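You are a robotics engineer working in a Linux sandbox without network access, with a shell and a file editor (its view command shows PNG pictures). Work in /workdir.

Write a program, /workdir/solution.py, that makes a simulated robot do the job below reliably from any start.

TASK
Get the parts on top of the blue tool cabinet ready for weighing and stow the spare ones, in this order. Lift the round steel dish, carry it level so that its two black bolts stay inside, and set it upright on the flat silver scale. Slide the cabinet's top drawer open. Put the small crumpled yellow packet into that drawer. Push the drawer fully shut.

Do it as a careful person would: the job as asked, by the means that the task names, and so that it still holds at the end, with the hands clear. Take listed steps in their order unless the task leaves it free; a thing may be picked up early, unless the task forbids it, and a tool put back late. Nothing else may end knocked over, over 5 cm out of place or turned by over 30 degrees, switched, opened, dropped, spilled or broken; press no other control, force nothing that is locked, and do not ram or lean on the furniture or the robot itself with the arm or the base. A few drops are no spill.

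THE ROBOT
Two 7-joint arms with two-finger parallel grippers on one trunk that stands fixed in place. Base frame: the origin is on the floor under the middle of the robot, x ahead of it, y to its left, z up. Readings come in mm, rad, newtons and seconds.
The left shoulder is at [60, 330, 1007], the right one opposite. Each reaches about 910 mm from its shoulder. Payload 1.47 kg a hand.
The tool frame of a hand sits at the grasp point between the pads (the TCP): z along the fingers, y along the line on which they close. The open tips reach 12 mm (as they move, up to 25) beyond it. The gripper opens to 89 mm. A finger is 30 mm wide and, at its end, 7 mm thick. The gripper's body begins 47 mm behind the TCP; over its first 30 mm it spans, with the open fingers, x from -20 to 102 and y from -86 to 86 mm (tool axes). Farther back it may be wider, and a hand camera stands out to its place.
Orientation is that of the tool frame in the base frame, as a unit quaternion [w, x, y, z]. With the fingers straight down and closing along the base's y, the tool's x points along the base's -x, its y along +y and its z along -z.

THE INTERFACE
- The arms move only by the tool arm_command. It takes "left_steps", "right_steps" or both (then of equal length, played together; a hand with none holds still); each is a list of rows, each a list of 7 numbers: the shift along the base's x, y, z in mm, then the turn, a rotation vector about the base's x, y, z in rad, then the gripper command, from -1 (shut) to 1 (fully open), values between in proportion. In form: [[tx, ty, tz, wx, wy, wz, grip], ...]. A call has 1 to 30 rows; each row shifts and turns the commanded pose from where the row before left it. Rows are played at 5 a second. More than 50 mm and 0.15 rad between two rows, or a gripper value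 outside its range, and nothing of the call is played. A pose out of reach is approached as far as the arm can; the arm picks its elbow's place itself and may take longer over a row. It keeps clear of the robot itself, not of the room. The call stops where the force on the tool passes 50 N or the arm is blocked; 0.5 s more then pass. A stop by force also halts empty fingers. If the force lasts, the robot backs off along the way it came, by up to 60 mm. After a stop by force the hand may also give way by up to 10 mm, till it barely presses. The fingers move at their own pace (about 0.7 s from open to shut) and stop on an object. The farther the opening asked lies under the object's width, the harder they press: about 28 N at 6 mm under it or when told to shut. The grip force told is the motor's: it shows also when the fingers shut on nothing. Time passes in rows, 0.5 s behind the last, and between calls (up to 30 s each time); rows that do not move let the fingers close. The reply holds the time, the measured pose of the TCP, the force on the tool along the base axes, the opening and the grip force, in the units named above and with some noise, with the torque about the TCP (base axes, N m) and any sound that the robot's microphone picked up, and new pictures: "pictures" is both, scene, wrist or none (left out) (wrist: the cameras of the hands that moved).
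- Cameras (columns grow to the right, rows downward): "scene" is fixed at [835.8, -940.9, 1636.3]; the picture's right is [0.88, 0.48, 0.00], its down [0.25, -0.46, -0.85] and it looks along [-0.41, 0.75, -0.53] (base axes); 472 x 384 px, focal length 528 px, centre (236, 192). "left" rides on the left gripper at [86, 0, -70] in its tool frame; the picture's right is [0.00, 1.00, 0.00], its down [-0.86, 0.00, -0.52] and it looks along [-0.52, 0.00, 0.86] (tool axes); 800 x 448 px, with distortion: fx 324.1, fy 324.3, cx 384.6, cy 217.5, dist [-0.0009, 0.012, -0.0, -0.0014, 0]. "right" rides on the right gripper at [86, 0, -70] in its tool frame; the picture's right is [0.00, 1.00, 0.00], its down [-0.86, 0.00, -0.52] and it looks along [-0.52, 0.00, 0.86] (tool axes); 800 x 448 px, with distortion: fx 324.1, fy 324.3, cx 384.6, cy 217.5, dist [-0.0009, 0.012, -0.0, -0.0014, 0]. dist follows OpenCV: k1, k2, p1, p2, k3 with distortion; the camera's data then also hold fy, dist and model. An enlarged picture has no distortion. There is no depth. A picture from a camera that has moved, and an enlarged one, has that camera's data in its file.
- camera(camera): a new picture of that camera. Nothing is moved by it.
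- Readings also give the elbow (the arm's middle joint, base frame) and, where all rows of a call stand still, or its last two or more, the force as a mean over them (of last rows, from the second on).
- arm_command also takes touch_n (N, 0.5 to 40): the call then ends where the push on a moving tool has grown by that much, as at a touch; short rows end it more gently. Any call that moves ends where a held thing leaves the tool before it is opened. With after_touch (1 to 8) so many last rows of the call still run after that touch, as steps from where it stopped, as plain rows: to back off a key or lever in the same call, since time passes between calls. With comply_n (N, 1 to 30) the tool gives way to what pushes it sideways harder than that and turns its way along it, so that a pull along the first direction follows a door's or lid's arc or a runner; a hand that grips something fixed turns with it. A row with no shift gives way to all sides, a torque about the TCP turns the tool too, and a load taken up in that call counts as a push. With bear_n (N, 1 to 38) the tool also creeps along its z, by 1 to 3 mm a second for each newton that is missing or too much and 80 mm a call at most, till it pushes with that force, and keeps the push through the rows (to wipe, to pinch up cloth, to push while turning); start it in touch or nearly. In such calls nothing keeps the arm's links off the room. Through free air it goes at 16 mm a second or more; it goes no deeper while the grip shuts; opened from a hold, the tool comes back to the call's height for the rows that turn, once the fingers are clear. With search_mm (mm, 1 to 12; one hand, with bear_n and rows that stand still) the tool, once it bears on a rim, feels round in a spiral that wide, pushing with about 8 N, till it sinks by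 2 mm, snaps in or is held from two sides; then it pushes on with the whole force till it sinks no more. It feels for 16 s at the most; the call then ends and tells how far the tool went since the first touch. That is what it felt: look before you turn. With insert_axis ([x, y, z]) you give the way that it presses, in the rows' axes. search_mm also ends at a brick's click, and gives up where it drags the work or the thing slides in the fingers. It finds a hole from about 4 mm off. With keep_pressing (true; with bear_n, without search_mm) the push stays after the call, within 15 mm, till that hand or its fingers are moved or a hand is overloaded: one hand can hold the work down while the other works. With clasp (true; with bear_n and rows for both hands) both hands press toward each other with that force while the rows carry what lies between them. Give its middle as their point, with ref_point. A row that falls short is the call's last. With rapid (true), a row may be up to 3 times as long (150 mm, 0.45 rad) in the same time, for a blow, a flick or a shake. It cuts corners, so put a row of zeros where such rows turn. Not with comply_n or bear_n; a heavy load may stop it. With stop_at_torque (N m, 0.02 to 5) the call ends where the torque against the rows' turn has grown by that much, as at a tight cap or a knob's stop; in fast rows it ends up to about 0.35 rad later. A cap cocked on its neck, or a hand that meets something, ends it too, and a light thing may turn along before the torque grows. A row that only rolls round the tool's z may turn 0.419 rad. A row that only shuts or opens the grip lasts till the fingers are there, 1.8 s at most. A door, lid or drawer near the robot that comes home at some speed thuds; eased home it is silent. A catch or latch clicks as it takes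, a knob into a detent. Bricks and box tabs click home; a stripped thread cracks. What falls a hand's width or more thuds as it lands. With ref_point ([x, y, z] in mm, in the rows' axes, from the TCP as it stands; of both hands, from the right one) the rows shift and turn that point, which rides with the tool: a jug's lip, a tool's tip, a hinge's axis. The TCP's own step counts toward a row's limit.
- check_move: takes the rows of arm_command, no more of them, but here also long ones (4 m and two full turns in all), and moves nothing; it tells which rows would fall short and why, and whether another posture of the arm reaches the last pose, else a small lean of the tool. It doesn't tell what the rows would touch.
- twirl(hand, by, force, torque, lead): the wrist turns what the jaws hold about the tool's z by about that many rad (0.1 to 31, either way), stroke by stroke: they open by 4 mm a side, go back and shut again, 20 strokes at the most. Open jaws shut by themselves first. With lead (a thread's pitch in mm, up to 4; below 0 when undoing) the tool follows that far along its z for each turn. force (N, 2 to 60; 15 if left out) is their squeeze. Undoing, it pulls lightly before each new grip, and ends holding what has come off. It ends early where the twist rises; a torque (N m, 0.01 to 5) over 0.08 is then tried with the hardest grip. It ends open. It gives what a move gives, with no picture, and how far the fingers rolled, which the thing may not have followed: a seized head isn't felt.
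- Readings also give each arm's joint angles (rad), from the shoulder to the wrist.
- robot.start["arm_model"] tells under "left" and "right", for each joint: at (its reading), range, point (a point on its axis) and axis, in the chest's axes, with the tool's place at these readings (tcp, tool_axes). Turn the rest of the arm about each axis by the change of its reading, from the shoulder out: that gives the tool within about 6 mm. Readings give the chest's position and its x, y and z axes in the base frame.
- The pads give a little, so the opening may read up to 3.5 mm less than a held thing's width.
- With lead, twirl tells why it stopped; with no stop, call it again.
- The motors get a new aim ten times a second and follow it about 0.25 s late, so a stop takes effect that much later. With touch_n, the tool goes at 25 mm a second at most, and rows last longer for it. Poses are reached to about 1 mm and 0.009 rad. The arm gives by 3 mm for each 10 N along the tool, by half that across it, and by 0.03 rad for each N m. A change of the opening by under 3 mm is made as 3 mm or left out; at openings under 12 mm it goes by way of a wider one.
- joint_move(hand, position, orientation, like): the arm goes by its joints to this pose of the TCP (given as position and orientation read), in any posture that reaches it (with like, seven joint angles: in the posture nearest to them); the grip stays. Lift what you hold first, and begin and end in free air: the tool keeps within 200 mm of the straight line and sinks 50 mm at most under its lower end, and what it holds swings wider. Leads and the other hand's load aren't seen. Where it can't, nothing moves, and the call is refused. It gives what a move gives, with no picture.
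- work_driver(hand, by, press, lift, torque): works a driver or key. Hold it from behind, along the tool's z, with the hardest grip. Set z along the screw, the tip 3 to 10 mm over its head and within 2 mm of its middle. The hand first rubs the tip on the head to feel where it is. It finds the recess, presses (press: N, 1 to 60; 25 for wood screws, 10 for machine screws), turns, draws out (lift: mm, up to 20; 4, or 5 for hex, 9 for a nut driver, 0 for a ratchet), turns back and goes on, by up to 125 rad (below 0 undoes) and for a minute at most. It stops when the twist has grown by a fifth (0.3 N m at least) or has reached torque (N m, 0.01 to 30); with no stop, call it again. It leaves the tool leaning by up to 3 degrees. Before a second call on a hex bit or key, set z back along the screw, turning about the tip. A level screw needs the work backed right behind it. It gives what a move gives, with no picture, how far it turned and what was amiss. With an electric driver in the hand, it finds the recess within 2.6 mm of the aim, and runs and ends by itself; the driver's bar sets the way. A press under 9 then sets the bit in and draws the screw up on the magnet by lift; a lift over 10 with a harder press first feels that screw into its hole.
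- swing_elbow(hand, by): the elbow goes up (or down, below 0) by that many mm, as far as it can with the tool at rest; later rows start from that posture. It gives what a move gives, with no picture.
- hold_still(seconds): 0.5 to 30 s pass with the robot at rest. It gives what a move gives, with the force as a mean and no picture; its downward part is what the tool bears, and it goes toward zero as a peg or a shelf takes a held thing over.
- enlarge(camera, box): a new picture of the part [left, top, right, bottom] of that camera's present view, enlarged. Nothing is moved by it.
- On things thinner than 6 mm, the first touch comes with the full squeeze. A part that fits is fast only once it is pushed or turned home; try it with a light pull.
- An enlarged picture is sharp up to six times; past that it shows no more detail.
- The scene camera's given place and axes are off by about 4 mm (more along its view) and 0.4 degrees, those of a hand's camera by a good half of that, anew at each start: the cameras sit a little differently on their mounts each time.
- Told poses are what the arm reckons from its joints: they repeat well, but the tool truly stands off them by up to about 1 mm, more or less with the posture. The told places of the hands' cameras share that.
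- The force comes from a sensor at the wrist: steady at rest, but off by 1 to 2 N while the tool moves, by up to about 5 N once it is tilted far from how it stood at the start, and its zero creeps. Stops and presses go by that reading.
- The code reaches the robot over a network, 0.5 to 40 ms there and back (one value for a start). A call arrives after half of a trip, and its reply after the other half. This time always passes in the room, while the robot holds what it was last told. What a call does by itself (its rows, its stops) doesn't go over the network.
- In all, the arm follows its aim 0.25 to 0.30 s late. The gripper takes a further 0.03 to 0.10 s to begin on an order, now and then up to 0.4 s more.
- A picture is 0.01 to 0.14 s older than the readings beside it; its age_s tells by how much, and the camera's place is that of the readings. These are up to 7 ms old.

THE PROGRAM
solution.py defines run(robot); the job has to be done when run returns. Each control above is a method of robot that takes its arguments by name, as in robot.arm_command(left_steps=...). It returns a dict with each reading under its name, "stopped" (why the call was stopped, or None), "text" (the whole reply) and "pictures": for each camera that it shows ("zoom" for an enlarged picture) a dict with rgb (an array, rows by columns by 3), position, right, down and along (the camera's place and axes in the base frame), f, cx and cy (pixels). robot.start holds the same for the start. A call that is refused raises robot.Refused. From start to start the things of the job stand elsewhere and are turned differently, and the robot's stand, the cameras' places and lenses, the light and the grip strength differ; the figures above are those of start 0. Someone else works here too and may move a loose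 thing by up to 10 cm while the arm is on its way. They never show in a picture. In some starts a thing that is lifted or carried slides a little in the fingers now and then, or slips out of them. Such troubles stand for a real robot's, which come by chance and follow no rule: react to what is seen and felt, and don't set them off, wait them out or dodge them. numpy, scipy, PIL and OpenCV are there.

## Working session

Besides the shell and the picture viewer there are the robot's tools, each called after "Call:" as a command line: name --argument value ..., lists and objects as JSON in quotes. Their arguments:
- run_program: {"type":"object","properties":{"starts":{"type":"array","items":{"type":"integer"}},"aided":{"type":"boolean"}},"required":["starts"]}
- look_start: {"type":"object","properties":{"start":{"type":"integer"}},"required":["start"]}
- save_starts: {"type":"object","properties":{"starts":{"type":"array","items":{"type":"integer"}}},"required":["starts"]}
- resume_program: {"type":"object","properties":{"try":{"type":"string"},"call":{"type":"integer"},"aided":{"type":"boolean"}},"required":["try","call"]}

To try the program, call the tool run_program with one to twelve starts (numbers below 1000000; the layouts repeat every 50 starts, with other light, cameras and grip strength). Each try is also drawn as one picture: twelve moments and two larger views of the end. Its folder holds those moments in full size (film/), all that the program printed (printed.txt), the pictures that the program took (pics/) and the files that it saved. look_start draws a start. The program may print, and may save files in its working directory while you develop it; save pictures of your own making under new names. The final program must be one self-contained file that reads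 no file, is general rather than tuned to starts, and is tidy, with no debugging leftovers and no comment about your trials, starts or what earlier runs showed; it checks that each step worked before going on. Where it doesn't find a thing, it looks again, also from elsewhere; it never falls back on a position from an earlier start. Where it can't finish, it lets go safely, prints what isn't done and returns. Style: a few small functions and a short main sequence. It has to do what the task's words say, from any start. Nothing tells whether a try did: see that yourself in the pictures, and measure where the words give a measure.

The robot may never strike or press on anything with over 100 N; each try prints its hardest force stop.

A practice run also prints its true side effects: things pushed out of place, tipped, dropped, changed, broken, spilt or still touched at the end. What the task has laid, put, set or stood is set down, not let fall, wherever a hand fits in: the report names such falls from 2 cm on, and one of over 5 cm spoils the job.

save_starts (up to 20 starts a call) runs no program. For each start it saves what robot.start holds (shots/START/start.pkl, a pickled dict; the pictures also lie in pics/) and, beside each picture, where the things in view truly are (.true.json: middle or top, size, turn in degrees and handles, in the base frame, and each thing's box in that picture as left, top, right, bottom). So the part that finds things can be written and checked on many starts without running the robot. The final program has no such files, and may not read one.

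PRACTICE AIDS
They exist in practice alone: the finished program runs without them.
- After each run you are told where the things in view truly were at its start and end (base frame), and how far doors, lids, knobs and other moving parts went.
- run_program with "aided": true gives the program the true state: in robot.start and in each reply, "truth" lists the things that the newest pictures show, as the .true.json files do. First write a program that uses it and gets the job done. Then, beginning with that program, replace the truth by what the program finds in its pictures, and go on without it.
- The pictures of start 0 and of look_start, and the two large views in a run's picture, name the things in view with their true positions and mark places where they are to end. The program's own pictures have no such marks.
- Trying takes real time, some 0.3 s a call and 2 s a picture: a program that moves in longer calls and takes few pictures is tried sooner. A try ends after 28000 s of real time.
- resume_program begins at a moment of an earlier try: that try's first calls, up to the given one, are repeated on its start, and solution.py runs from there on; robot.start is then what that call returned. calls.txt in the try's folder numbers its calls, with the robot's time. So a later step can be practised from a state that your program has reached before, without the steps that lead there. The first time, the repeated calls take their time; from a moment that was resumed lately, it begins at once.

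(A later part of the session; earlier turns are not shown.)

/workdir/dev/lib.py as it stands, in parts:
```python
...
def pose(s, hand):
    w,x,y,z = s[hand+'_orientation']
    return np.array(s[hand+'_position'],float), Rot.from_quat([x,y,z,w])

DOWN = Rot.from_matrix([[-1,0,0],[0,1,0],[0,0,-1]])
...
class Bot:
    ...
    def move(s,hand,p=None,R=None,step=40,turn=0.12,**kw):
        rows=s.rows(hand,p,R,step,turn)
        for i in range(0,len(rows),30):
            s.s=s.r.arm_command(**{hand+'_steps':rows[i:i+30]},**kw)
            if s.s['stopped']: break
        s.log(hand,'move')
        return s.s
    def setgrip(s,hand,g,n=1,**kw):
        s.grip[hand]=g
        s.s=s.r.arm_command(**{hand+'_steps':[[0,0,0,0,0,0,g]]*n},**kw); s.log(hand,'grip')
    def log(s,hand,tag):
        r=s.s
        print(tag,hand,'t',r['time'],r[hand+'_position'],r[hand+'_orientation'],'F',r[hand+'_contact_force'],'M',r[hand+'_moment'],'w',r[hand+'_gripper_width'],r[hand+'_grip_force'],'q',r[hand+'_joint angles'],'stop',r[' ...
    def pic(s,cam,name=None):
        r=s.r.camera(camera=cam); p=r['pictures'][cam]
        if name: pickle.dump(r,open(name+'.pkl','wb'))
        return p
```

View /tmp/a.png

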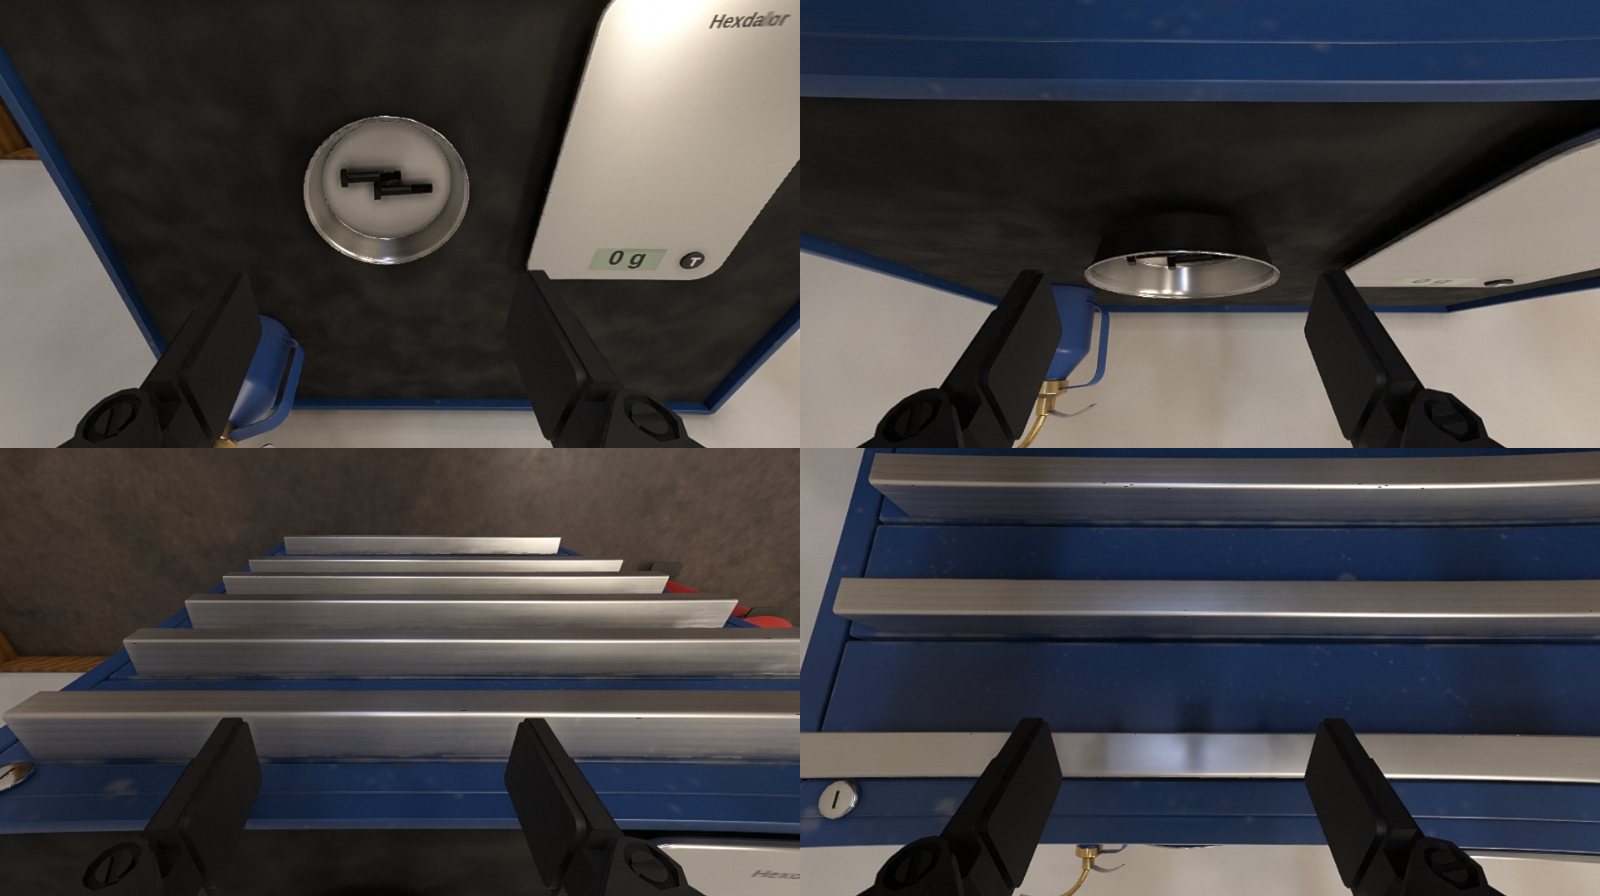

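```bash
cd /workdir; cat > dev/vis.py <<'E'
import numpy as np, cv2, pickle, json
def project(c,P):
    d=np.asarray(P,float)-np.asarray(c['position'])
    z=d@np.asarray(c['along']); x=d@np.asarray(c['right'])/z; y=d@np.asarray(c['down'])/z
    k1,k2,p1,p2,k3=c.get('dist',np.zeros(5))
    r=x*x+y*y; g=1+r*(k1+r*(k2+r*k3))
    u=x*g+2*p1*x*y+p2*(r+2*x*x); v=y*g+p1*(r+2*y*y)+2*p2*x*y
    return np.stack([c['cx']+c['f']*u,c['cy']+c.get('fy',c['f'])*v],-1),z
def ray(c,uv):
    K=np.array([[c['f'],0,c['cx']],[0,c.get('fy',c['f']),c['cy']],[0,0,1.]])
    n=cv2.undistortPoints(np.array(uv,float).reshape(-1,1,2),K,np.array(c.get('dist',np.zeros(5)),float)).reshape(-1,2)
    return n[:,:1]*np.asarray(c['right'])+n[:,1:]*np.asarray(c['down'])+np.asarray(c['along'])
def hit(c,uv,z,ax=2):
    r=ray(c,uv); p=np.asarray(c['position']); return p+r*((z-p[ax])/r[:,ax])[:,None]
def load(path):
    c=json.load(open(path+'.json')); c={k:(np.array(v) if isinstance(v,list) else v) for k,v in c.items()}
    c['rgb']=cv2.imread(path+'.png')[:,:,::-1].copy(); return c
E
python3 - <<'E'
import sys; sys.path.insert(0,'dev')
from vis import *
import matplotlib
E
python3 - <<'E'
import sys; sys.path.insert(0,'/workdir/dev')
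from vis import *
d='/workdir/runs/003_start0/pics/'
for n in ['000_right','005_right','008_right','011_right']:
    c=load(d+n); print(n,c['position'],c['along'])
    col=c['rgb'][:,375:395].astype(float).mean(1)
    g=np.abs(np.diff(col,axis=0)).sum(1)
    for v in range(1,446):
        if g[v]>18 and g[v]>=g[v-1] and g[v]>g[v+1]:
            r=ray(c,[[385,v+0.5]])[0]
            print('  v',v+.5,col[v-1].astype(int),col[v+2].astype(int),'x@922 %.1f x@960 %.1f x@968 %.1f  z@503 %.1f z@530 %.1f'%(hit(c,[[385,v+.5]],922)[0,0],hit(c,[[385,v+.5]],960)[0,0],hit(c,[[385,v+.5]],968)[0,0],hit(c,[[385,v+.5]],503,0)[0,2],hit(c,[[385,v+.5]],530,0)[0,2]))
E
```

```text
000_right [ 254.3 -192.9 1335.7] [ 0.5197 -0.0013 -0.8543]
  v 112.5 [43 38 39] [31 41 66] x@922 352.7 x@960 343.6 x@968 341.7  z@503 289.6 z@530 176.0
  v 117.5 [36 41 59] [145 141 142] x@922 358.8 x@960 349.2 x@968 347.2  z@503 351.1 z@530 244.2
  v 119.5 [135 133 138] [103  98  95] x@922 361.3 x@960 351.5 x@968 349.4  z@503 374.0 z@530 269.6
  v 129.5 [76 73 72] [38 45 63] x@922 374.0 x@960 363.0 x@968 360.7  z@503 475.8 z@530 382.5
  v 136.5 [36 45 68] [67 65 69] x@922 383.1 x@960 371.2 x@968 368.8  z@503 536.7 z@530 450.0
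  v 139.5 [67 65 69] [107 101  98] x@922 387.0 x@960 374.8 x@968 372.3  z@503 560.6 z@530 476.5
  v 149.5 [89 83 77] [52 48 49] x@922 400.6 x@960 387.1 x@968 384.3  z@503 632.3 z@530 555.9
  v 152.5 [52 48 49] [108 104 101] x@922 404.7 x@960 390.9 x@968 388.0  z@503 651.6 z@530 577.4
  v 164.5 [86 81 75] [70 65 65] x@922 421.7 x@960 406.3 x@968 403.1  z@503 721.1 z@530 654.4
  v 168.5 [67 63 65] [160 157 157] x@922 427.5 x@960 411.6 x@968 408.3  z@503 741.8 z@530 677.3
  v 170.5 [158 158 162] [95 89 84] x@922 430.5 x@960 414.3 x@968 410.9  z@503 751.7 z@530 688.3
  v 189.5 [73 68 70] [173 167 162] x@922 459.5 x@960 440.6 x@968 436.7  z@503 834.2 z@530 779.8
  v 191.5 [181 176 174] [93 87 83] x@922 462.6 x@960 443.5 x@968 439.5  z@503 841.9 z@530 788.2
  v 208.5 [67 67 73] [33 37 51] x@922 490.5 x@960 468.8 x@968 464.2  z@503 900.1 z@530 852.8
  v 210.5 [42 46 60] [67 64 68] x@922 493.9 x@960 471.9 x@968 467.3  z@503 906.3 z@530 859.7
  v 217.5 [66 64 67] [207 202 198] x@922 506.0 x@960 482.9 x@968 478.0  z@503 926.9 z@530 882.5
  v 219.5 [171 167 167] [92 88 88] x@922 509.5 x@960 486.0 x@968 481.1  z@503 932.5 z@530 888.7
  v 236.5 [73 71 74] [61 63 74] x@922 540.4 x@960 514.1 x@968 508.6  z@503 976.1 z@530 937.0
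  v 239.5 [61 63 74] [28 42 70] x@922 546.1 x@960 519.3 x@968 513.6  z@503 983.1 z@530 944.8
  v 246.5 [30 47 80] [31 48 81] x@922 559.6 x@960 531.5 x@968 525.6  z@503 998.7 z@530 962.1
  v 253.5 [29 47 79] [44 58 84] x@922 573.4 x@960 544.1 x@968 538.0  z@503 1013.3 z@530 978.3
  v 255.5 [47 62 91] [39 51 73] x@922 577.5 x@960 547.8 x@968 541.5  z@503 1017.3 z@530 982.8
  v 258.5 [39 51 73] [24 23 23] x@922 583.6 x@960 553.3 x@968 547.0  z@503 1023.3 z@530 989.3
  v 306.5 [13 11 10] [71 65 60] x@922 692.7 x@960 652.4 x@968 643.9  z@503 1101.0 z@530 1075.5
  v 312.5 [79 73 66] [57 52 47] x@922 708.0 x@960 666.3 x@968 657.6  z@503 1108.9 z@530 1084.3
  v 318.5 [58 53 50] [18 15 13] x@922 723.7 x@960 680.6 x@968 671.5  z@503 1116.5 z@530 1092.7
  v 322.5 [20 17 15] [58 53 49] x@922 734.5 x@960 690.4 x@968 681.1  z@503 1121.4 z@530 1098.2
  v 328.5 [72 65 58] [98 89 79] x@922 751.0 x@960 705.3 x@968 695.7  z@503 1128.5 z@530 1106.1
  v 341.5 [97 89 80] [93 89 86] x@922 788.3 x@960 739.3 x@968 729.0  z@503 1143.0 z@530 1122.1
  v 353.5 [108 105 105] [183 177 170] x@922 825.0 x@960 772.6 x@968 761.5  z@503 1155.4 z@530 1135.8
  v 357.5 [165 159 151] [34 30 26] x@922 837.7 x@960 784.1 x@968 772.8  z@503 1159.3 z@530 1140.2
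  v 422.5 [15 29 52] [37 47 67] x@922 1086.7 x@960 1010.2 x@968 994.1  z@503 1212.1 z@530 1198.7
  v 425.5 [37 47 67] [115 107 100] x@922 1100.5 x@960 1022.8 x@968 1006.4  z@503 1214.1 z@530 1200.9
005_right [ 469.9 -179.7 1039.4] [ 0.9152  0.0067 -0.403 ]
  v 39.5 [30 51 87] [ 65  80 112] x@922 560.0 x@960 530.8 x@968 524.7  z@503 996.3 z@530 961.1
  v 42.5 [ 65  80 112] [25 45 80] x@922 561.3 x@960 531.7 x@968 525.5  z@503 996.9 z@530 962.2
  v 79.5 [25 47 83] [ 50  67 100] x@922 580.1 x@960 544.4 x@968 536.9  z@503 1004.1 z@530 975.4
  v 100.5 [52 62 82] [28 27 27] x@922 593.2 x@960 553.3 x@968 544.9  z@503 1007.9 z@530 982.2
  v 210.5 [4 3 3] [8 7 7] x@922 721.6 x@960 640.2 x@968 623.0  z@503 1024.0 z@530 1011.4
  v 250.5 [14 14 15] [121 118 116] x@922 832.2 x@960 714.9 x@968 690.2  z@503 1028.7 z@530 1019.9
  v 252.5 [151 149 151] [29 26 24] x@922 839.9 x@960 720.1 x@968 694.9  z@503 1028.9 z@530 1020.3
  v 254.5 [38 34 31] [16 14 14] x@922 847.8 x@960 725.5 x@968 699.7  z@503 1029.1 z@530 1020.7
  v 259.5 [24 21 18] [17 14  9] x@922 869.1 x@960 739.9 x@968 712.7  z@503 1029.7 z@530 1021.7
  v 262.5 [17 14  9] [98 91 81] x@922 883.0 x@960 749.3 x@968 721.1  z@503 1030.0 z@530 1022.3
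  v 266.5 [92 84 74] [138 134 135] x@922 902.8 x@960 762.7 x@968 733.2  z@503 1030.4 z@530 1023.1
  v 291.5 [157 152 151] [172 165 156] x@922 1078.9 x@960 881.8 x@968 840.3  z@503 1033.0 z@530 1027.8
  v 294.5 [172 165 156] [133 124 114] x@922 1109.0 x@960 902.1 x@968 858.6  z@503 1033.3 z@530 1028.4
  v 298.5 [157 149 140] [46 42 37] x@922 1153.7 x@960 932.4 x@968 885.8  z@503 1033.7 z@530 1029.1
  v 311.5 [25 37 60] [109 104 103] x@922 1349.6 x@960 1064.9 x@968 1004.9  z@503 1035.0 z@530 1031.4
008_right [ 384.9 -179.6 1070.7] [ 5.149e-01 -7.000e-04 -8.573e-01]
  v 86.5 [49 41 37] [87 83 86] x@922 408.4 x@960 402.4 x@968 401.2  z@503 324.8 z@530 154.2
  v 88.5 [74 69 70] [147 141 140] x@922 409.3 x@960 403.0 x@968 401.7  z@503 349.6 z@530 184.7
  v 90.5 [152 148 149] [120 112 106] x@922 410.1 x@960 403.6 x@968 402.3  z@503 372.9 z@530 213.4
  v 103.5 [98 92 87] [86 85 87] x@922 415.5 x@960 407.7 x@968 406.0  z@503 496.5 z@530 365.2
  v 105.5 [83 79 76] [41 45 61] x@922 416.3 x@960 408.3 x@968 406.6  z@503 512.1 z@530 384.4
  v 108.5 [41 45 61] [70 67 69] x@922 417.6 x@960 409.3 x@968 407.5  z@503 534.1 z@530 411.4
  v 111.5 [70 67 69] [176 171 164] x@922 418.9 x@960 410.2 x@968 408.4  z@503 554.6 z@530 436.6
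  v 113.5 [230 228 225] [122 114 104] x@922 419.8 x@960 410.9 x@968 409.0  z@503 567.5 z@530 452.5
  v 123.5 [112 105  97] [63 58 56] x@922 424.3 x@960 414.2 x@968 412.1  z@503 624.5 z@530 522.5
  v 127.5 [60 56 58] [222 217 216] x@922 426.1 x@960 415.6 x@968 413.3  z@503 644.2 z@530 546.7
  v 129.5 [150 147 152] [119 111 101] x@922 427.0 x@960 416.2 x@968 414.0  z@503 653.6 z@530 558.2
  v 145.5 [104  98  91] [71 66 65] x@922 434.6 x@960 421.9 x@968 419.2  z@503 717.2 z@530 636.3
  v 151.5 [68 64 67] [221 217 220] x@922 437.5 x@960 424.1 x@968 421.2  z@503 736.9 z@530 660.6
  v 154.5 [221 217 220] [110 103  94] x@922 439.0 x@960 425.2 x@968 422.3  z@503 746.1 z@530 671.9
  v 190.5 [78 75 81] [222 221 229] x@922 458.2 x@960 439.4 x@968 435.5  z@503 831.0 z@530 776.2
  v 193.5 [222 221 229] [104  98  93] x@922 459.9 x@960 440.7 x@968 436.7  z@503 836.5 z@530 782.9
  v 227.5 [60 60 65] [67 70 82] x@922 480.6 x@960 456.1 x@968 451.0  z@503 887.1 z@530 845.2
  v 230.5 [67 70 82] [29 40 60] x@922 482.5 x@960 457.6 x@968 452.3  z@503 890.8 z@530 849.7
  v 232.5 [31 38 52] [28 44 75] x@922 483.8 x@960 458.6 x@968 453.2  z@503 893.2 z@530 852.6
  v 241.5 [27 43 73] [66 65 71] x@922 489.9 x@960 463.1 x@968 457.4  z@503 903.4 z@530 865.2
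  v 263.5 [76 76 85] [213 212 220] x@922 505.6 x@960 474.7 x@968 468.3  z@503 925.2 z@530 891.9
  v 267.5 [225 219 217] [114 107 102] x@922 508.6 x@960 477.0 x@968 470.3  z@503 928.7 z@530 896.3
  v 307.5 [60 60 67] [30 36 52] x@922 541.6 x@960 501.6 x@968 493.1  z@503 958.6 z@530 933.0
  v 310.5 [30 36 52] [52 56 70] x@922 544.3 x@960 503.6 x@968 495.0  z@503 960.5 z@530 935.3
  v 313.5 [52 56 70] [19 27 45] x@922 547.1 x@960 505.6 x@968 496.9  z@503 962.4 z@530 937.6
  v 315.5 [28 34 48] [27 41 69] x@922 548.9 x@960 507.0 x@968 498.2  z@503 963.6 z@530 939.1
  v 342.5 [25 42 73] [47 59 85] x@922 575.7 x@960 526.9 x@968 516.7  z@503 978.6 z@530 957.6
  v 344.5 [48 62 90] [22 36 64] x@922 577.8 x@960 528.5 x@968 518.1  z@503 979.7 z@530 958.8
  v 369.5 [23 41 74] [42 58 88] x@922 606.1 x@960 549.6 x@968 537.7  z@503 991.3 z@530 973.2
  v 380.5 [51 57 72] [22 21 20] x@922 619.8 x@960 559.8 x@968 547.1  z@503 995.9 z@530 978.8
011_right [ 318.9 -179.9  909.9] [ 0.9717 -0.0013 -0.236 ]
  v 9.5 [17 31 55] [75 70 73] x@922 307.3 x@960 271.0 x@968 263.3  z@503 717.4 z@530 689.1
  v 34.5 [88 88 98] [209 211 224] x@922 306.0 x@960 265.3 x@968 256.7  z@503 737.8 z@530 712.6
  v 38.5 [214 210 214] [93 89 90] x@922 305.7 x@960 264.3 x@968 255.6  z@503 741.0 z@530 716.3
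  v 69.5 [48 51 63] [32 37 52] x@922 303.5 x@960 255.2 x@968 245.0  z@503 765.2 z@530 743.9
  v 72.5 [32 37 52] [59 64 79] x@922 303.3 x@960 254.2 x@968 243.8  z@503 767.4 z@530 746.5
  v 75.5 [59 64 79] [17 25 40] x@922 303.0 x@960 253.1 x@968 242.6  z@503 769.7 z@530 749.1
  v 79.5 [10 19 34] [41 52 77] x@922 302.7 x@960 251.7 x@968 240.9  z@503 772.7 z@530 752.6
  v 132.5 [23 30 50] [93 92 98] x@922 296.5 x@960 226.0 x@968 211.2  z@503 810.6 z@530 796.1
  v 162.5 [122 127 146] [182 182 193] x@922 290.8 x@960 202.4 x@968 183.8  z@503 830.7 z@530 819.1
  v 166.5 [187 183 185] [61 60 64] x@922 289.8 x@960 198.5 x@968 179.2  z@503 833.3 z@530 822.1
  v 185.5 [39 41 52] [44 47 60] x@922 284.3 x@960 175.7 x@968 152.9  z@503 845.5 z@530 836.0
  v 189.5 [46 49 61] [ 7 13 24] x@922 282.9 x@960 169.9 x@968 146.1  z@503 848.0 z@530 838.9
  v 194.5 [ 5 10 23] [29 38 58] x@922 281.0 x@960 162.0 x@968 136.9  z@503 851.1 z@530 842.5
  v 285.5 [39 39 45] [115 118 131] x@922 -64.2 x@960 -1267.3 x@968 -1520.6  z@503 904.1 z@530 903.2
  v 324.5 [150 151 164] [180 171 163] x@922 469.0 x@960 940.6 x@968 1039.8  z@503 924.7 z@530 926.9
  v 326.5 [175 169 166] [135 128 122] x@922 459.3 x@960 900.3 x@968 993.1  z@503 925.8 z@530 928.1
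  v 328.5 [147 138 129] [10 11 16] x@922 450.8 x@960 864.9 x@968 952.1  z@503 926.8 z@530 929.3
  v 333.5 [ 9 16 29] [27 39 58] x@922 433.5 x@960 793.3 x@968 869.0  z@503 929.3 z@530 932.2
  v 366.5 [37 49 71] [16 29 50] x@922 381.0 x@960 576.2 x@968 617.3  z@503 945.7 z@530 951.0
  v 369.5 [16 29 50] [31 45 68] x@922 378.6 x@960 566.2 x@968 605.7  z@503 947.2 z@530 952.7
  v 396.5 [59 67 85] [26 29 38] x@922 363.4 x@960 503.0 x@968 532.4  z@503 960.0 z@530 967.4
  v 398.5 [36 40 51] [148 141 136] x@922 362.5 x@960 499.6 x@968 528.5  z@503 960.9 z@530 968.4Traceback (most recent call last):
  File "<stdin>", line 3, in <module>
ModuleNotFoundError: No module named 'matplotlib'
```

```bash
cd /workdir; cat > dev/kin.py <<'E'
import numpy as np, pickle
from scipy.spatial.transform import Rotation as Rot
class Arm:
    def __init__(s,start,hand):
        m=start['arm_model'][hand]; o=np.array(start['chest position'])
        s.q0=np.array(m['at']); s.lim=np.array(m['range']); s.pt=np.array(m['point'])+o
        s.ax=np.array(m['axis']); s.ax/=np.linalg.norm(s.ax,axis=1)[:,None]
        s.tcp=np.array(m['tcp'])+o; s.R=np.array(m['tool_axes']).T
    def fk(s,q):
        R=np.eye(3); t=np.zeros(3); P=[];A=[]
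        Rs=Rot.from_rotvec(s.ax*(q-s.q0)[:,None]).as_matrix()
        for i in range(7):
            P.append(R@s.pt[i]+t); A.append(R@s.ax[i])
            t=t+R@(s.pt[i]-Rs[i]@s.pt[i]); R=R@Rs[i]
        return R@s.tcp+t,R@s.R,np.array(P),np.array(A)
    def ik(s,p,R,q,it=80):
        q=np.array(q,float)
        for _ in range(it):
            t,Rt,P,A=s.fk(q)
            e=np.r_[(p-t)/300,Rot.from_matrix(R@Rt.T).as_rotvec()]
            if np.linalg.norm(e)<1e-3: break
            J=np.vstack([np.cross(A,t-P).T/300,A.T])
            dq=J.T@np.linalg.solve(J@J.T+1e-3*np.eye(6),e)
            dq*=min(1,0.3/np.abs(dq).max())
            q=np.clip(q+dq,s.lim[:,0],s.lim[:,1])
        return q,np.linalg.norm(e)*300
E
python3 - <<'E'
import sys; sys.path.insert(0,'dev')
from kin import *
from lib import *
np.set_printoptions(precision=2,suppress=True)
st=pickle.load(open('shots/0/start.pkl','rb'))
for h in ('left','right'):
    a=Arm(st,h)
    t,R,P,A=a.fk(np.zeros(7)); print(h,t,'\n',R,'\n',np.c_[P,A])
a=Arm(st,'right')
t,R,P,A=a.fk(np.array([0.374, 0.805, -0.534, 0.4, 0.408, 1.979, -2.988])); print(t, np.linalg.norm(P[5]-P[0]))
for q4 in np.arange(0,3.2,0.2):
    t,R,P,A=a.fk(np.array([0,0,0,q4,0,0,0])); print(round(q4,1),np.linalg.norm(P[5]-P[0]).round())
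E
```

```text
left [ -40.85  330.03 1889.45] 
 [[-1. -0.  0.]
 [ 0. -1.  0.]
 [ 0.  0.  1.]] 
 [[  60.    330.   1007.      0.      0.     -1.  ]
 [  60.    330.   1007.      0.      1.      0.  ]
 [  60.02  329.95 1299.96   -0.      0.     -1.  ]
 [ 112.49  330.03 1299.98    0.      1.      0.  ]
 [  35.01  330.02 1642.59   -0.     -0.     -1.  ]
 [  35.01  330.02 1642.59    0.      1.     -0.  ]
 [ -40.9   329.98 1739.65   -0.     -0.     -1.  ]]
right [ -41.18 -329.96 1889.34] 
 [[-1.  0. -0.]
 [-0. -1.  0.]
 [-0.  0.  1.]] 
 [[  60.   -330.   1007.      0.      0.      1.  ]
 [  60.   -330.   1007.      0.      1.      0.  ]
 [  60.   -330.01 1300.03   -0.      0.      1.  ]
 [ 112.48 -330.01 1299.96    0.      1.     -0.  ]
 [  34.89 -329.99 1642.5    -0.      0.      1.  ]
 [  34.89 -329.99 1642.5     0.      1.     -0.  ]
 [ -41.13 -330.   1739.54   -0.      0.      1.  ]]
[ 648.49 -180.11 1131.84] 648.8389191210227
0.0 636.0
0.2 646.0
0.4 649.0
0.6 646.0
0.8 636.0
1.0 620.0
1.2 598.0
1.4 570.0
1.6 536.0
1.8 497.0
2.0 454.0
2.2 406.0
2.4 353.0
2.6 298.0
2.8 240.0
3.0 181.0
```

```bash
cd /workdir; cat >> dev/lib.py <<'E'

def tool(yaw=0,pitch=0,spin=180,roll=0):
    return Rot.from_euler('z',yaw,degrees=True)*Rot.from_euler('y',-pitch,degrees=True)*Rot.from_euler('x',roll,degrees=True)*Rot.from_euler('z',spin,degrees=True)*DOWN
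def quat(R):
    x,y,z,w=R.as_quat(); return [float(w),float(x),float(y),float(z)]
def drawer_now(s):
    return [t['now'] for t in s.get('truth',[]) if t['name'].startswith('top tool')]
E
cat > dev/ex2.py <<'E'
def run(robot):
    b=Bot(robot)
    b.move('right',[330,-480,1200],tool(0,0,0))
    b.move('left',[380,150,1200],tool(0,0,90))
    b.move('left',[420,0,1100],tool(-10,45,90))
    b.move('left',[440,-60,915],tool(-10,90,90))
    print(b.s['text'])
    b.pic('left','a'); b.pic('scene','s')
    b.setgrip('left',0.0)
    b.move('left',[506,-60,915],tool(-10,90,90),step=10,touch_n=5)
    b.pic('left','b')
    b.setgrip('left',-1,2)
    b.pic('left','c')
    for i in range(16):
        p,R=pose(b.s,'left')
        b.s=robot.arm_command(left_steps=[[-2 if i<6 else -15,0,0,0,0,0,-1]]); b.log('left','pull'); print(drawer_now(b.s), b.s.get('sound'))
    print(b.s['text'])
    b.pic('left','d'); b.pic('scene','s2')
E
cat dev/lib.py dev/ex2.py > solution.py
```

```text
(no output)
```

Call:
run_program --starts '[0]' --aided true

```text
start 0: the program ran to its end; ended at 29 s after 29 calls; force stops 0; side effects: cabinet drawer6 is still touched; picture: runs/004_start0/film.png
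truly, at the start (base frame, mm): steel parts dish middle [676.0, -180.0, 977.0], turned 90.0 degrees; bench scale pan top [638.0, 30.0, 978.0], turned 90.0 degrees; top tool cabinet drawer middle [669.0, -100.0, 872.0], slid to 0.0 (shut 0.0, open 375.0); parts packet middle [585.0, 159.0, 979.0], turned 92.0 degrees; bench scale middle [656.0, 30.0, 969.0], turned 90.0 degrees; black bolt middle [665.0, -192.0, 978.0], turned 92.0 degrees; black bolt middle [676.0, -167.0, 978.0], turned 92.0 degrees
truly, at the end (base frame, mm): steel parts dish middle [676.0, -180.0, 977.0], turned 90.0 degrees; bench scale pan top [638.0, 30.0, 978.0], turned 90.0 degrees; top tool cabinet drawer middle [508.0, -100.0, 872.0], slid to 161.5 (shut 0.0, open 375.0); parts packet middle [585.0, 159.0, 979.0], turned 92.0 degrees; top tool cabinet drawer inside top [597.0, -100.0, 852.0], turned -90.0 degrees; spanner middle [567.0, -81.0, 856.0], turned 179.0 degrees; spanner middle [567.0, -35.0, 856.0], turned -179.0 degrees; spanner middle [567.0, -128.0, 857.0], turned 180.0 degrees; spanner middle [567.0, 9.0, 856.0], turned 180.0 degrees; spanner middle [567.0, -177.0, 857.0], turned -179.0 degrees; spanner middle [567.0, 52.0, 856.0], turned 179.0 degrees; spanner middle [567.0, 93.0, 855.0], turned -179.0 degrees; spanner middle [567.0, 132.0, 855.0], turned -180.0 degrees; spanner middle [567.0, 170.0, 855.0], turned 179.0 degrees; bench scale middle [656.0, 30.0, 969.0], turned 90.0 degrees; black bolt middle [665.0, -192.0, 978.0], turned 92.0 degrees
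truly, parts that move: top tool cabinet drawer slides from 0 (shut) to 375 (open) mm: 0 at the start, 0 to 161.5 on the way, 161.5 at the end; bench scale tare button slides from 0 (shut) to 2 (open) mm: -0 at the start, -0 to -0 on the way, -0 at the end; second tool cabinet drawer slides from 0 (shut) to 375 (open) mm: 0 at the start, 0 to 0 on the way, 0 at the end; third tool cabinet drawer slides from 0 (shut) to 375 (open) mm: 0 at the start, 0 to 0 on the way, 0 at the end; fourth tool cabinet drawer slides from 0 (shut) to 375 (open) mm: 0 at the start, 0 to 0 on the way, 0 at the end
.2] M [-0.01, -0.07, -0.05] w 23.6 28.3 q [0.702, 0.377, 0.403, 2.375, -2.238, 1.438, 1.152] stop None
[41.0] None
pull left t 23.4 [450.0, -60.5, 916.8] [-0.46, 0.452, -0.537, 0.544] F [1.3, -1.9, 2.9] M [-0.02, -0.11, 0.06] w 23.6 28.0 q [0.721, 0.365, 0.422, 2.4, -2.204, 1.461, 1.155] stop None
[56.5] None
pull left t 24.2 [435.1, -60.5, 916.9] [-0.46, 0.452, -0.537, 0.544] F [1.5, -1.8, 2.3] M [0.05, -0.54, 0.16] w 23.6 27.8 q [0.74, 0.353, 0.442, 2.423, -2.169, 1.484, 1.157] stop None
[71.4] None
pull left t 24.9 [420.5, -60.5, 916.6] [-0.46, 0.452, -0.537, 0.544] F [2.3, -1.4, 3.8] M [-0.01, -0.04, -0.02] w 23.6 27.5 q [0.759, 0.344, 0.461, 2.442, -2.135, 1.506, 1.159] stop None
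[86.1] None
pull left t 25.6 [406.0, -60.4, 916.6] [-0.46, 0.452, -0.537, 0.544] F [0.5, -0.4, 3.5] M [-0.07, -0.66, 0.27] w 23.6 28.4 q [0.778, 0.335, 0.482, 2.459, -2.098, 1.527, 1.162] stop None
[100.7] None
pull left t 26.4 [390.1, -60.6, 916.6] [-0.46, 0.452, -0.537, 0.544] F [0.1, -0.1, 4.3] M [-0.14, -0.37, 0.16] w 23.6 28.7 q [0.801, 0.328, 0.504, 2.475, -2.058, 1.552, 1.164] stop None
[116.4] None
pull left t 27.1 [375.2, -60.5, 916.7] [-0.46, 0.452, -0.537, 0.544] F [1.2, -0.8, 3.9] M [-0.07, -0.75, 0.22] w 23.6 27.9 q [0.824, 0.323, 0.525, 2.489, -2.019, 1.573, 1.166] stop None
[131.2] None
pull left t 27.9 [359.6, -60.5, 916.8] [-0.46, 0.452, -0.537, 0.544] F [0.7, -1.5, 3.4] M [-0.09, -0.72, 0.25] w 23.6 27.4 q [0.846, 0.318, 0.548, 2.499, -1.979, 1.595, 1.168] stop None
[146.7] None
pull left t 28.6 [344.9, -60.5, 916.6] [-0.46, 0.452, -0.537, 0.544] F [2.3, -3.6, 0.5] M [0.01, -0.66, 0.22] w 23.6 28.5 q [0.869, 0.316, 0.571, 2.508, -1.939, 1.62, 1.171] stop None
[161.5] None
time: 28.6
left_position: [344.9, -60.5, 916.6]
left_orientation: [-0.46, 0.452, -0.537, 0.544]
left_contact_force: [2.3, -3.6, 0.5]
left_moment: [0.01, -0.66, 0.22]
left_gripper_width: 23.6
left_grip_force: 28.5
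left_joint angles: [0.869, 0.316, 0.571, 2.508, -1.939, 1.62, 1.171]
left_elbow: [124.1, 209.9, 1271.9]
right_position: [330.1, -480.2, 1199.6]
right_orientation: [0.001, 0.0, 1.0, -0.001]
right_contact_force: [0.1, -0.2, -0.1]
right_moment: [0.03, 0.01, 0.0]
right_gripper_width: 88.8
right_grip_force: 0.0
right_joint angles: [1.114, -0.937, -0.677, 1.731, -0.637, 2.122, -2.843]
right_elbow: [-4.0, -535.0, 1212.9]
left joints allow a turn about the tool's z of: [4.189, -1.92]
chest position: [0.0, -0.1, 1007.0]
chest axes: [[1.0, 0.0, 0.0], [0.0, 1.0, 0.0001], [0.0, -0.0001, 1.0]]
```

```bash
cd /workdir/runs/004_start0; ls pics; cut -c1-230 printed.txt | grep -v "^right_\|^left_" | head -42; cd pics; python3 -c "
import cv2,numpy as np,glob
a=[cv2.imread(f) for f in sorted(glob.glob('*.png')) if not f.startswith('000')]
a=[cv2.copyMakeBorder(x,0,448-x.shape[0],0,800-x.shape[1],0) for x in a]
cv2.imwrite('/tmp/a.png',np.vstack([np.hstack(a[i:i+2]) for i in range(0,6,2)]))"
```

```text
000_left.json
000_left.png
000_right.json
000_right.png
000_scene.json
000_scene.png
006_left.json
006_left.png
007_scene.json
007_scene.png
011_left.json
011_left.png
013_left.json
013_left.png
032_left.json
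032_left.png
033_scene.json
033_scene.png
move right t 2.2 [329.3, -480.3, 1199.5] [0.001, 0.0, 1.0, 0.0] F [0.4, 0.4, 0.1] M [-0.04, 0.05, 0.0] w 88.8 0.0 q [1.114, -0.939, -0.677, 1.731, -0.637, 2.122, -2.843] stop None
move left t 5.5 [380.3, 148.8, 1199.8] [0.001, 0.709, -0.705, -0.002] F [-0.1, 0.0, 0.3] M [0.0, -0.02, 0.0] w 88.8 0.0 q [0.836, -0.279, -0.248, 1.639, -0.068, 1.778, -0.983] stop None
move left t 7.5 [420.1, -0.2, 1100.0] [0.246, -0.592, 0.71, -0.293] F [0.1, 0.3, -0.5] M [-0.05, -0.07, -0.06] w 88.8 0.0 q [0.796, -0.377, 0.087, 2.3, -0.726, 0.712, -0.424] stop None
move left t 10.2 [440.5, -59.3, 914.3] [0.454, -0.453, 0.542, -0.542] F [-0.5, -0.2, -0.5] M [-0.02, -0.08, 0.0] w 88.8 0.1 q [0.726, 0.349, 0.435, 2.423, -2.189, 1.457, 1.161] stop None
time: 10.2
left joints allow a turn about the tool's z of: [4.189, -1.92]
chest position: [0.0, -0.0, 1007.0]
chest axes: [[1.0, 0.0, 0.0], [0.0, 1.0, 0.0], [0.0, 0.0, 1.0]]
grip left t 12.1 [439.6, -59.6, 914.3] [0.454, -0.453, 0.542, -0.542] F [-0.5, -0.3, -0.8] M [-0.03, -0.13, 0.02] w 44.9 0.1 q [0.728, 0.349, 0.436, 2.423, -2.187, 1.457, 1.159] stop None
move left t 15.3 [506.4, -59.6, 914.8] [-0.456, 0.453, -0.541, 0.542] F [-0.3, 0.0, -0.7] M [-0.03, -0.12, -0.03] w 44.9 0.0 q [0.651, 0.412, 0.356, 2.302, -2.325, 1.361, 1.147] stop None
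grip left t 16.7 [506.9, -60.4, 917.0] [-0.457, 0.452, -0.539, 0.544] F [0.3, -1.4, 2.0] M [0.0, -0.31, -0.05] w 23.6 28.0 q [0.653, 0.414, 0.354, 2.3, -2.327, 1.368, 1.147] stop None
pull left t 17.5 [506.9, -60.4, 917.0] [-0.458, 0.451, -0.539, 0.544] F [2.6, -0.9, 2.1] M [0.01, -0.33, -0.12] w 23.6 27.9 q [0.653, 0.415, 0.354, 2.3, -2.327, 1.37, 1.147] stop None
[0.1] None
pull left t 18.3 [506.0, -60.4, 917.0] [-0.459, 0.451, -0.539, 0.544] F [5.5, -2.1, 1.3] M [0.03, -0.3, -0.09] w 23.6 28.3 q [0.654, 0.414, 0.356, 2.3, -2.325, 1.372, 1.145] stop None
[0.7] None
pull left t 19.0 [505.0, -60.4, 916.9] [-0.459, 0.451, -0.539, 0.544] F [8.0, -3.7, 0.5] M [0.03, -0.32, -0.1] w 23.6 28.1 q [0.656, 0.414, 0.356, 2.304, -2.321, 1.375, 1.145] stop None
[1.7] None
pull left t 19.7 [504.5, -60.4, 916.9] [-0.46, 0.451, -0.538, 0.544] F [10.0, -4.1, 0.0] M [0.02, -0.3, -0.04] w 23.6 28.3 q [0.658, 0.414, 0.358, 2.304, -2.318, 1.379, 1.145] stop None
[2.1] None
pull left t 20.5 [503.1, -60.4, 916.7] [-0.46, 0.452, -0.538, 0.543] F [11.3, -5.3, -0.7] M [0.0, -0.57, -0.02] w 23.6 27.5 q [0.661, 0.414, 0.36, 2.306, -2.314, 1.382, 1.145] stop None
[3.6] None
pull left t 21.2 [499.6, -60.4, 916.8] [-0.46, 0.452, -0.537, 0.543] F [9.1, -4.4, 0.4] M [0.02, -0.34, -0.08] w 23.6 27.8 q [0.665, 0.41, 0.363, 2.311, -2.306, 1.389, 1.145] stop None
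[7.0] None
pull left t 22.0 [480.3, -60.5, 916.8] [-0.46, 0.452, -0.537, 0.543] F [1.8, -2.1, 2.2] M [0.09, -0.15, 0.09] w 23.6 28.1 q [0.686, 0.391, 0.386, 2.347, -2.267, 1.417, 1.148] stop None
[26.3] None
pull left t 22.7 [465.5, -60.5, 916.8] [-0.46, 0.452, -0.537, 0.544] F [1.7, -1.3, 3.2] M [-0.01, -0.07, -0.05] w 23.6 28.3 q [0.702, 0.377, 0.403, 2.375, -2.238, 1.438, 1.152] stop None
[41.0] None
pull left t 23.4 [450.0, -60.5, 916.8] [-0.46, 0.452, -0.537, 0.544] F [1.3, -1.9, 2.9] M [-0.02, -0.11, 0.06] w 23.6 28.0 q [0.721, 0.365, 0.422, 2.4, -2.204, 1.461, 1.155] stop None
[56.5] None
pull left t 24.2 [435.1, -60.5, 916.9] [-0.46, 0.452, -0.537, 0.544] F [1.5, -1.8, 2.3] M [0.05, -0.54, 0.16] w 23.6 27.8 q [0.74, 0.353, 0.442, 2.423, -2.169, 1.484, 1.157] stop None
[71.4] None
pull left t 24.9 [420.5, -60.5, 916.6] [-0.46, 0.452, -0.537, 0.544] F [2.3, -1.4, 3.8] M [-0.01, -0.04, -0.02] w 23.6 27.5 q [0.759, 0.344, 0.461, 2.442, -2.135, 1.506, 1.159] stop None
[86.1] None
pull left t 25.6 [406.0, -60.4, 916.6] [-0.46, 0.452, -0.537, 0.544] F [0.5, -0.4, 3.5] M [-0.07, -0.66, 0.27] w 23.6 28.4 q [0.778, 0.335, 0.482, 2.459, -2.098, 1.527, 1.162] stop None
[100.7] None
pull left t 26.4 [390.1, -60.6, 916.6] [-0.46, 0.452, -0.537, 0.544] F [0.1, -0.1, 4.3] M [-0.14, -0.37, 0.16] w 23.6 28.7 q [0.801, 0.328, 0.504, 2.475, -2.058, 1.552, 1.164] stop None
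[116.4] None
pull left t 27.1 [375.2, -60.5, 916.7] [-0.46, 0.452, -0.537, 0.544] F [1.2, -0.8, 3.9] M [-0.07, -0.75, 0.22] w 23.6 27.9 q [0.824, 0.323, 0.525, 2.489, -2.019, 1.573, 1.166] stop None
[131.2] None
pull left t 27.9 [359.6, -60.5, 916.8] [-0.46, 0.452, -0.537, 0.544] F [0.7, -1.5, 3.4] M [-0.09, -0.72, 0.25] w 23.6 27.4 q [0.846, 0.318, 0.548, 2.499, -1.979, 1.595, 1.168] stop None
[146.7] None
pull left t 28.6 [344.9, -60.5, 916.6] [-0.46, 0.452, -0.537, 0.544] F [2.3, -3.6, 0.5] M [0.01, -0.66, 0.22] w 23.6 28.5 q [0.869, 0.316, 0.571, 2.508, -1.939, 1.62, 1.171] stop None
```

View /tmp/a.png

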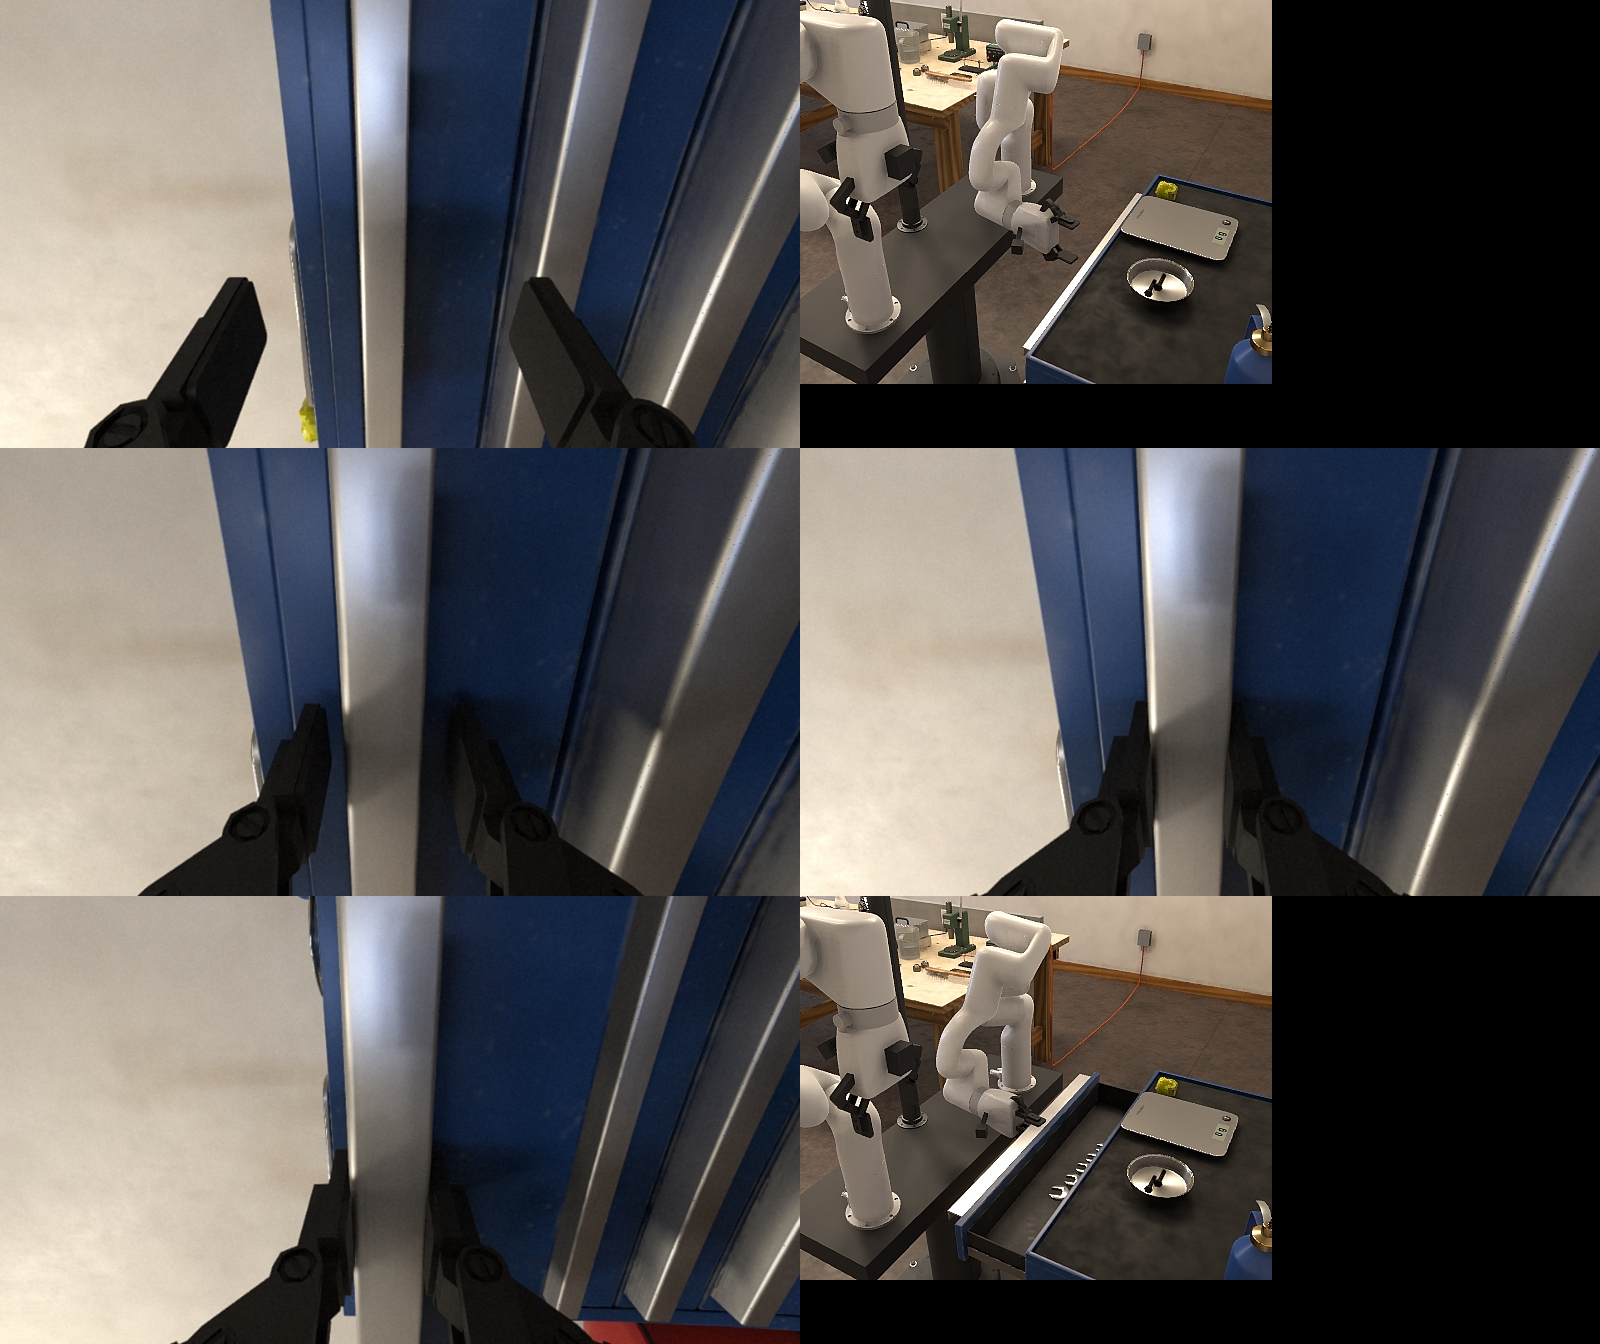

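```bash
cd /workdir; cat > dev/ex3.py <<'E'
def zoomat(b,P,half,name):
    c=b.r.start['pictures']['scene']; d=np.array(P)-c['position']
    u=c['cx']+c['f']*(d@c['right'])/(d@c['along']); v=c['cy']+c['f']*(d@c['down'])/(d@c['along'])
    r=b.r.enlarge(camera='scene',box=[int(max(0,u-half)),int(max(0,v-half)),int(min(472,u+half)),int(min(384,v+half))])
    pickle.dump(r,open(name+'.pkl','wb'))
def run(robot):
    b=Bot(robot)
    cam=robot.start['pictures']['scene']['position']
    P=np.array([470,-200,1090.])
    d=P+[0,0,60]-cam; d/=np.linalg.norm(d)
    z=np.array([0,0,-1.]); z-=d*(z@d); z/=np.linalg.norm(z)
    b.move('left',[300,500,1200],tool(0,0,90))
    b.move('right',P+[0,0,60],tool(0,0,-90))
    R=Rot.from_matrix(np.c_[d,np.cross(z,d),z])
    b.move('right',P,R)
    zoomat(b,P-60*z,85,'g_open')
    b.setgrip('right',0.15,2); zoomat(b,P-60*z,85,'g_mid')
    b.setgrip('right',-1,2); zoomat(b,P-60*z,85,'g_shut')
    R=Rot.from_matrix(np.c_[np.cross(d,z),d,z])
    b.move('right',P,R)
    zoomat(b,P-60*z,85,'g_side')
    # dish
    b.move('right',[520,-200,1130],tool(0,14,180))
    b.pic('right','look')
    c=np.array([676,-180,0.])
    az=np.degrees(np.arctan2(150,616))
    R=tool(az,14,270); zt=R.apply([0,0,1]); e=np.array([np.cos(np.radians(az)),np.sin(np.radians(az)),0])
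    tip=c-e*53+[0,0,976]
    tcp=tip-24*zt
    b.setgrip('right',-0.45)
    b.move('right',tcp-60*zt,R); b.pic('right','pre'); 
    b.move('right',tcp,R,step=8,touch_n=3); b.pic('right','at')
    zoomat(b,c+[0,0,990],60,'z_at')
    b.setgrip('right',-1,2); 
    show=lambda: print([ (t['name'],t['centre'],t['tilt']) for t in robot.camera(camera='right')['truth'] if t['name'] in('steel parts dish','black bolt')])
    show()
    b.move('right',tcp+[0,0,35],R,step=8); b.s=robot.hold_still(seconds=1); b.log('right','hold'); show()
    zoomat(b,c+[0,0,1020],60,'z_up')
    t2=tcp+[-38,210,35]
    b.move('right',t2,R,step=20); show()
    b.move('right',t2-[0,0,25],R,step=4,touch_n=2.5); show()
    b.setgrip('right',-0.45,2); show()
    p,_=pose(b.s,'right')
    b.move('right',p-70*zt,R,step=15); show()
    b.move('right',[520,0,1130],tool(0,14,180)); show()
E
cat dev/lib.py dev/ex3.py > solution.py
```

```text
(no output)
```

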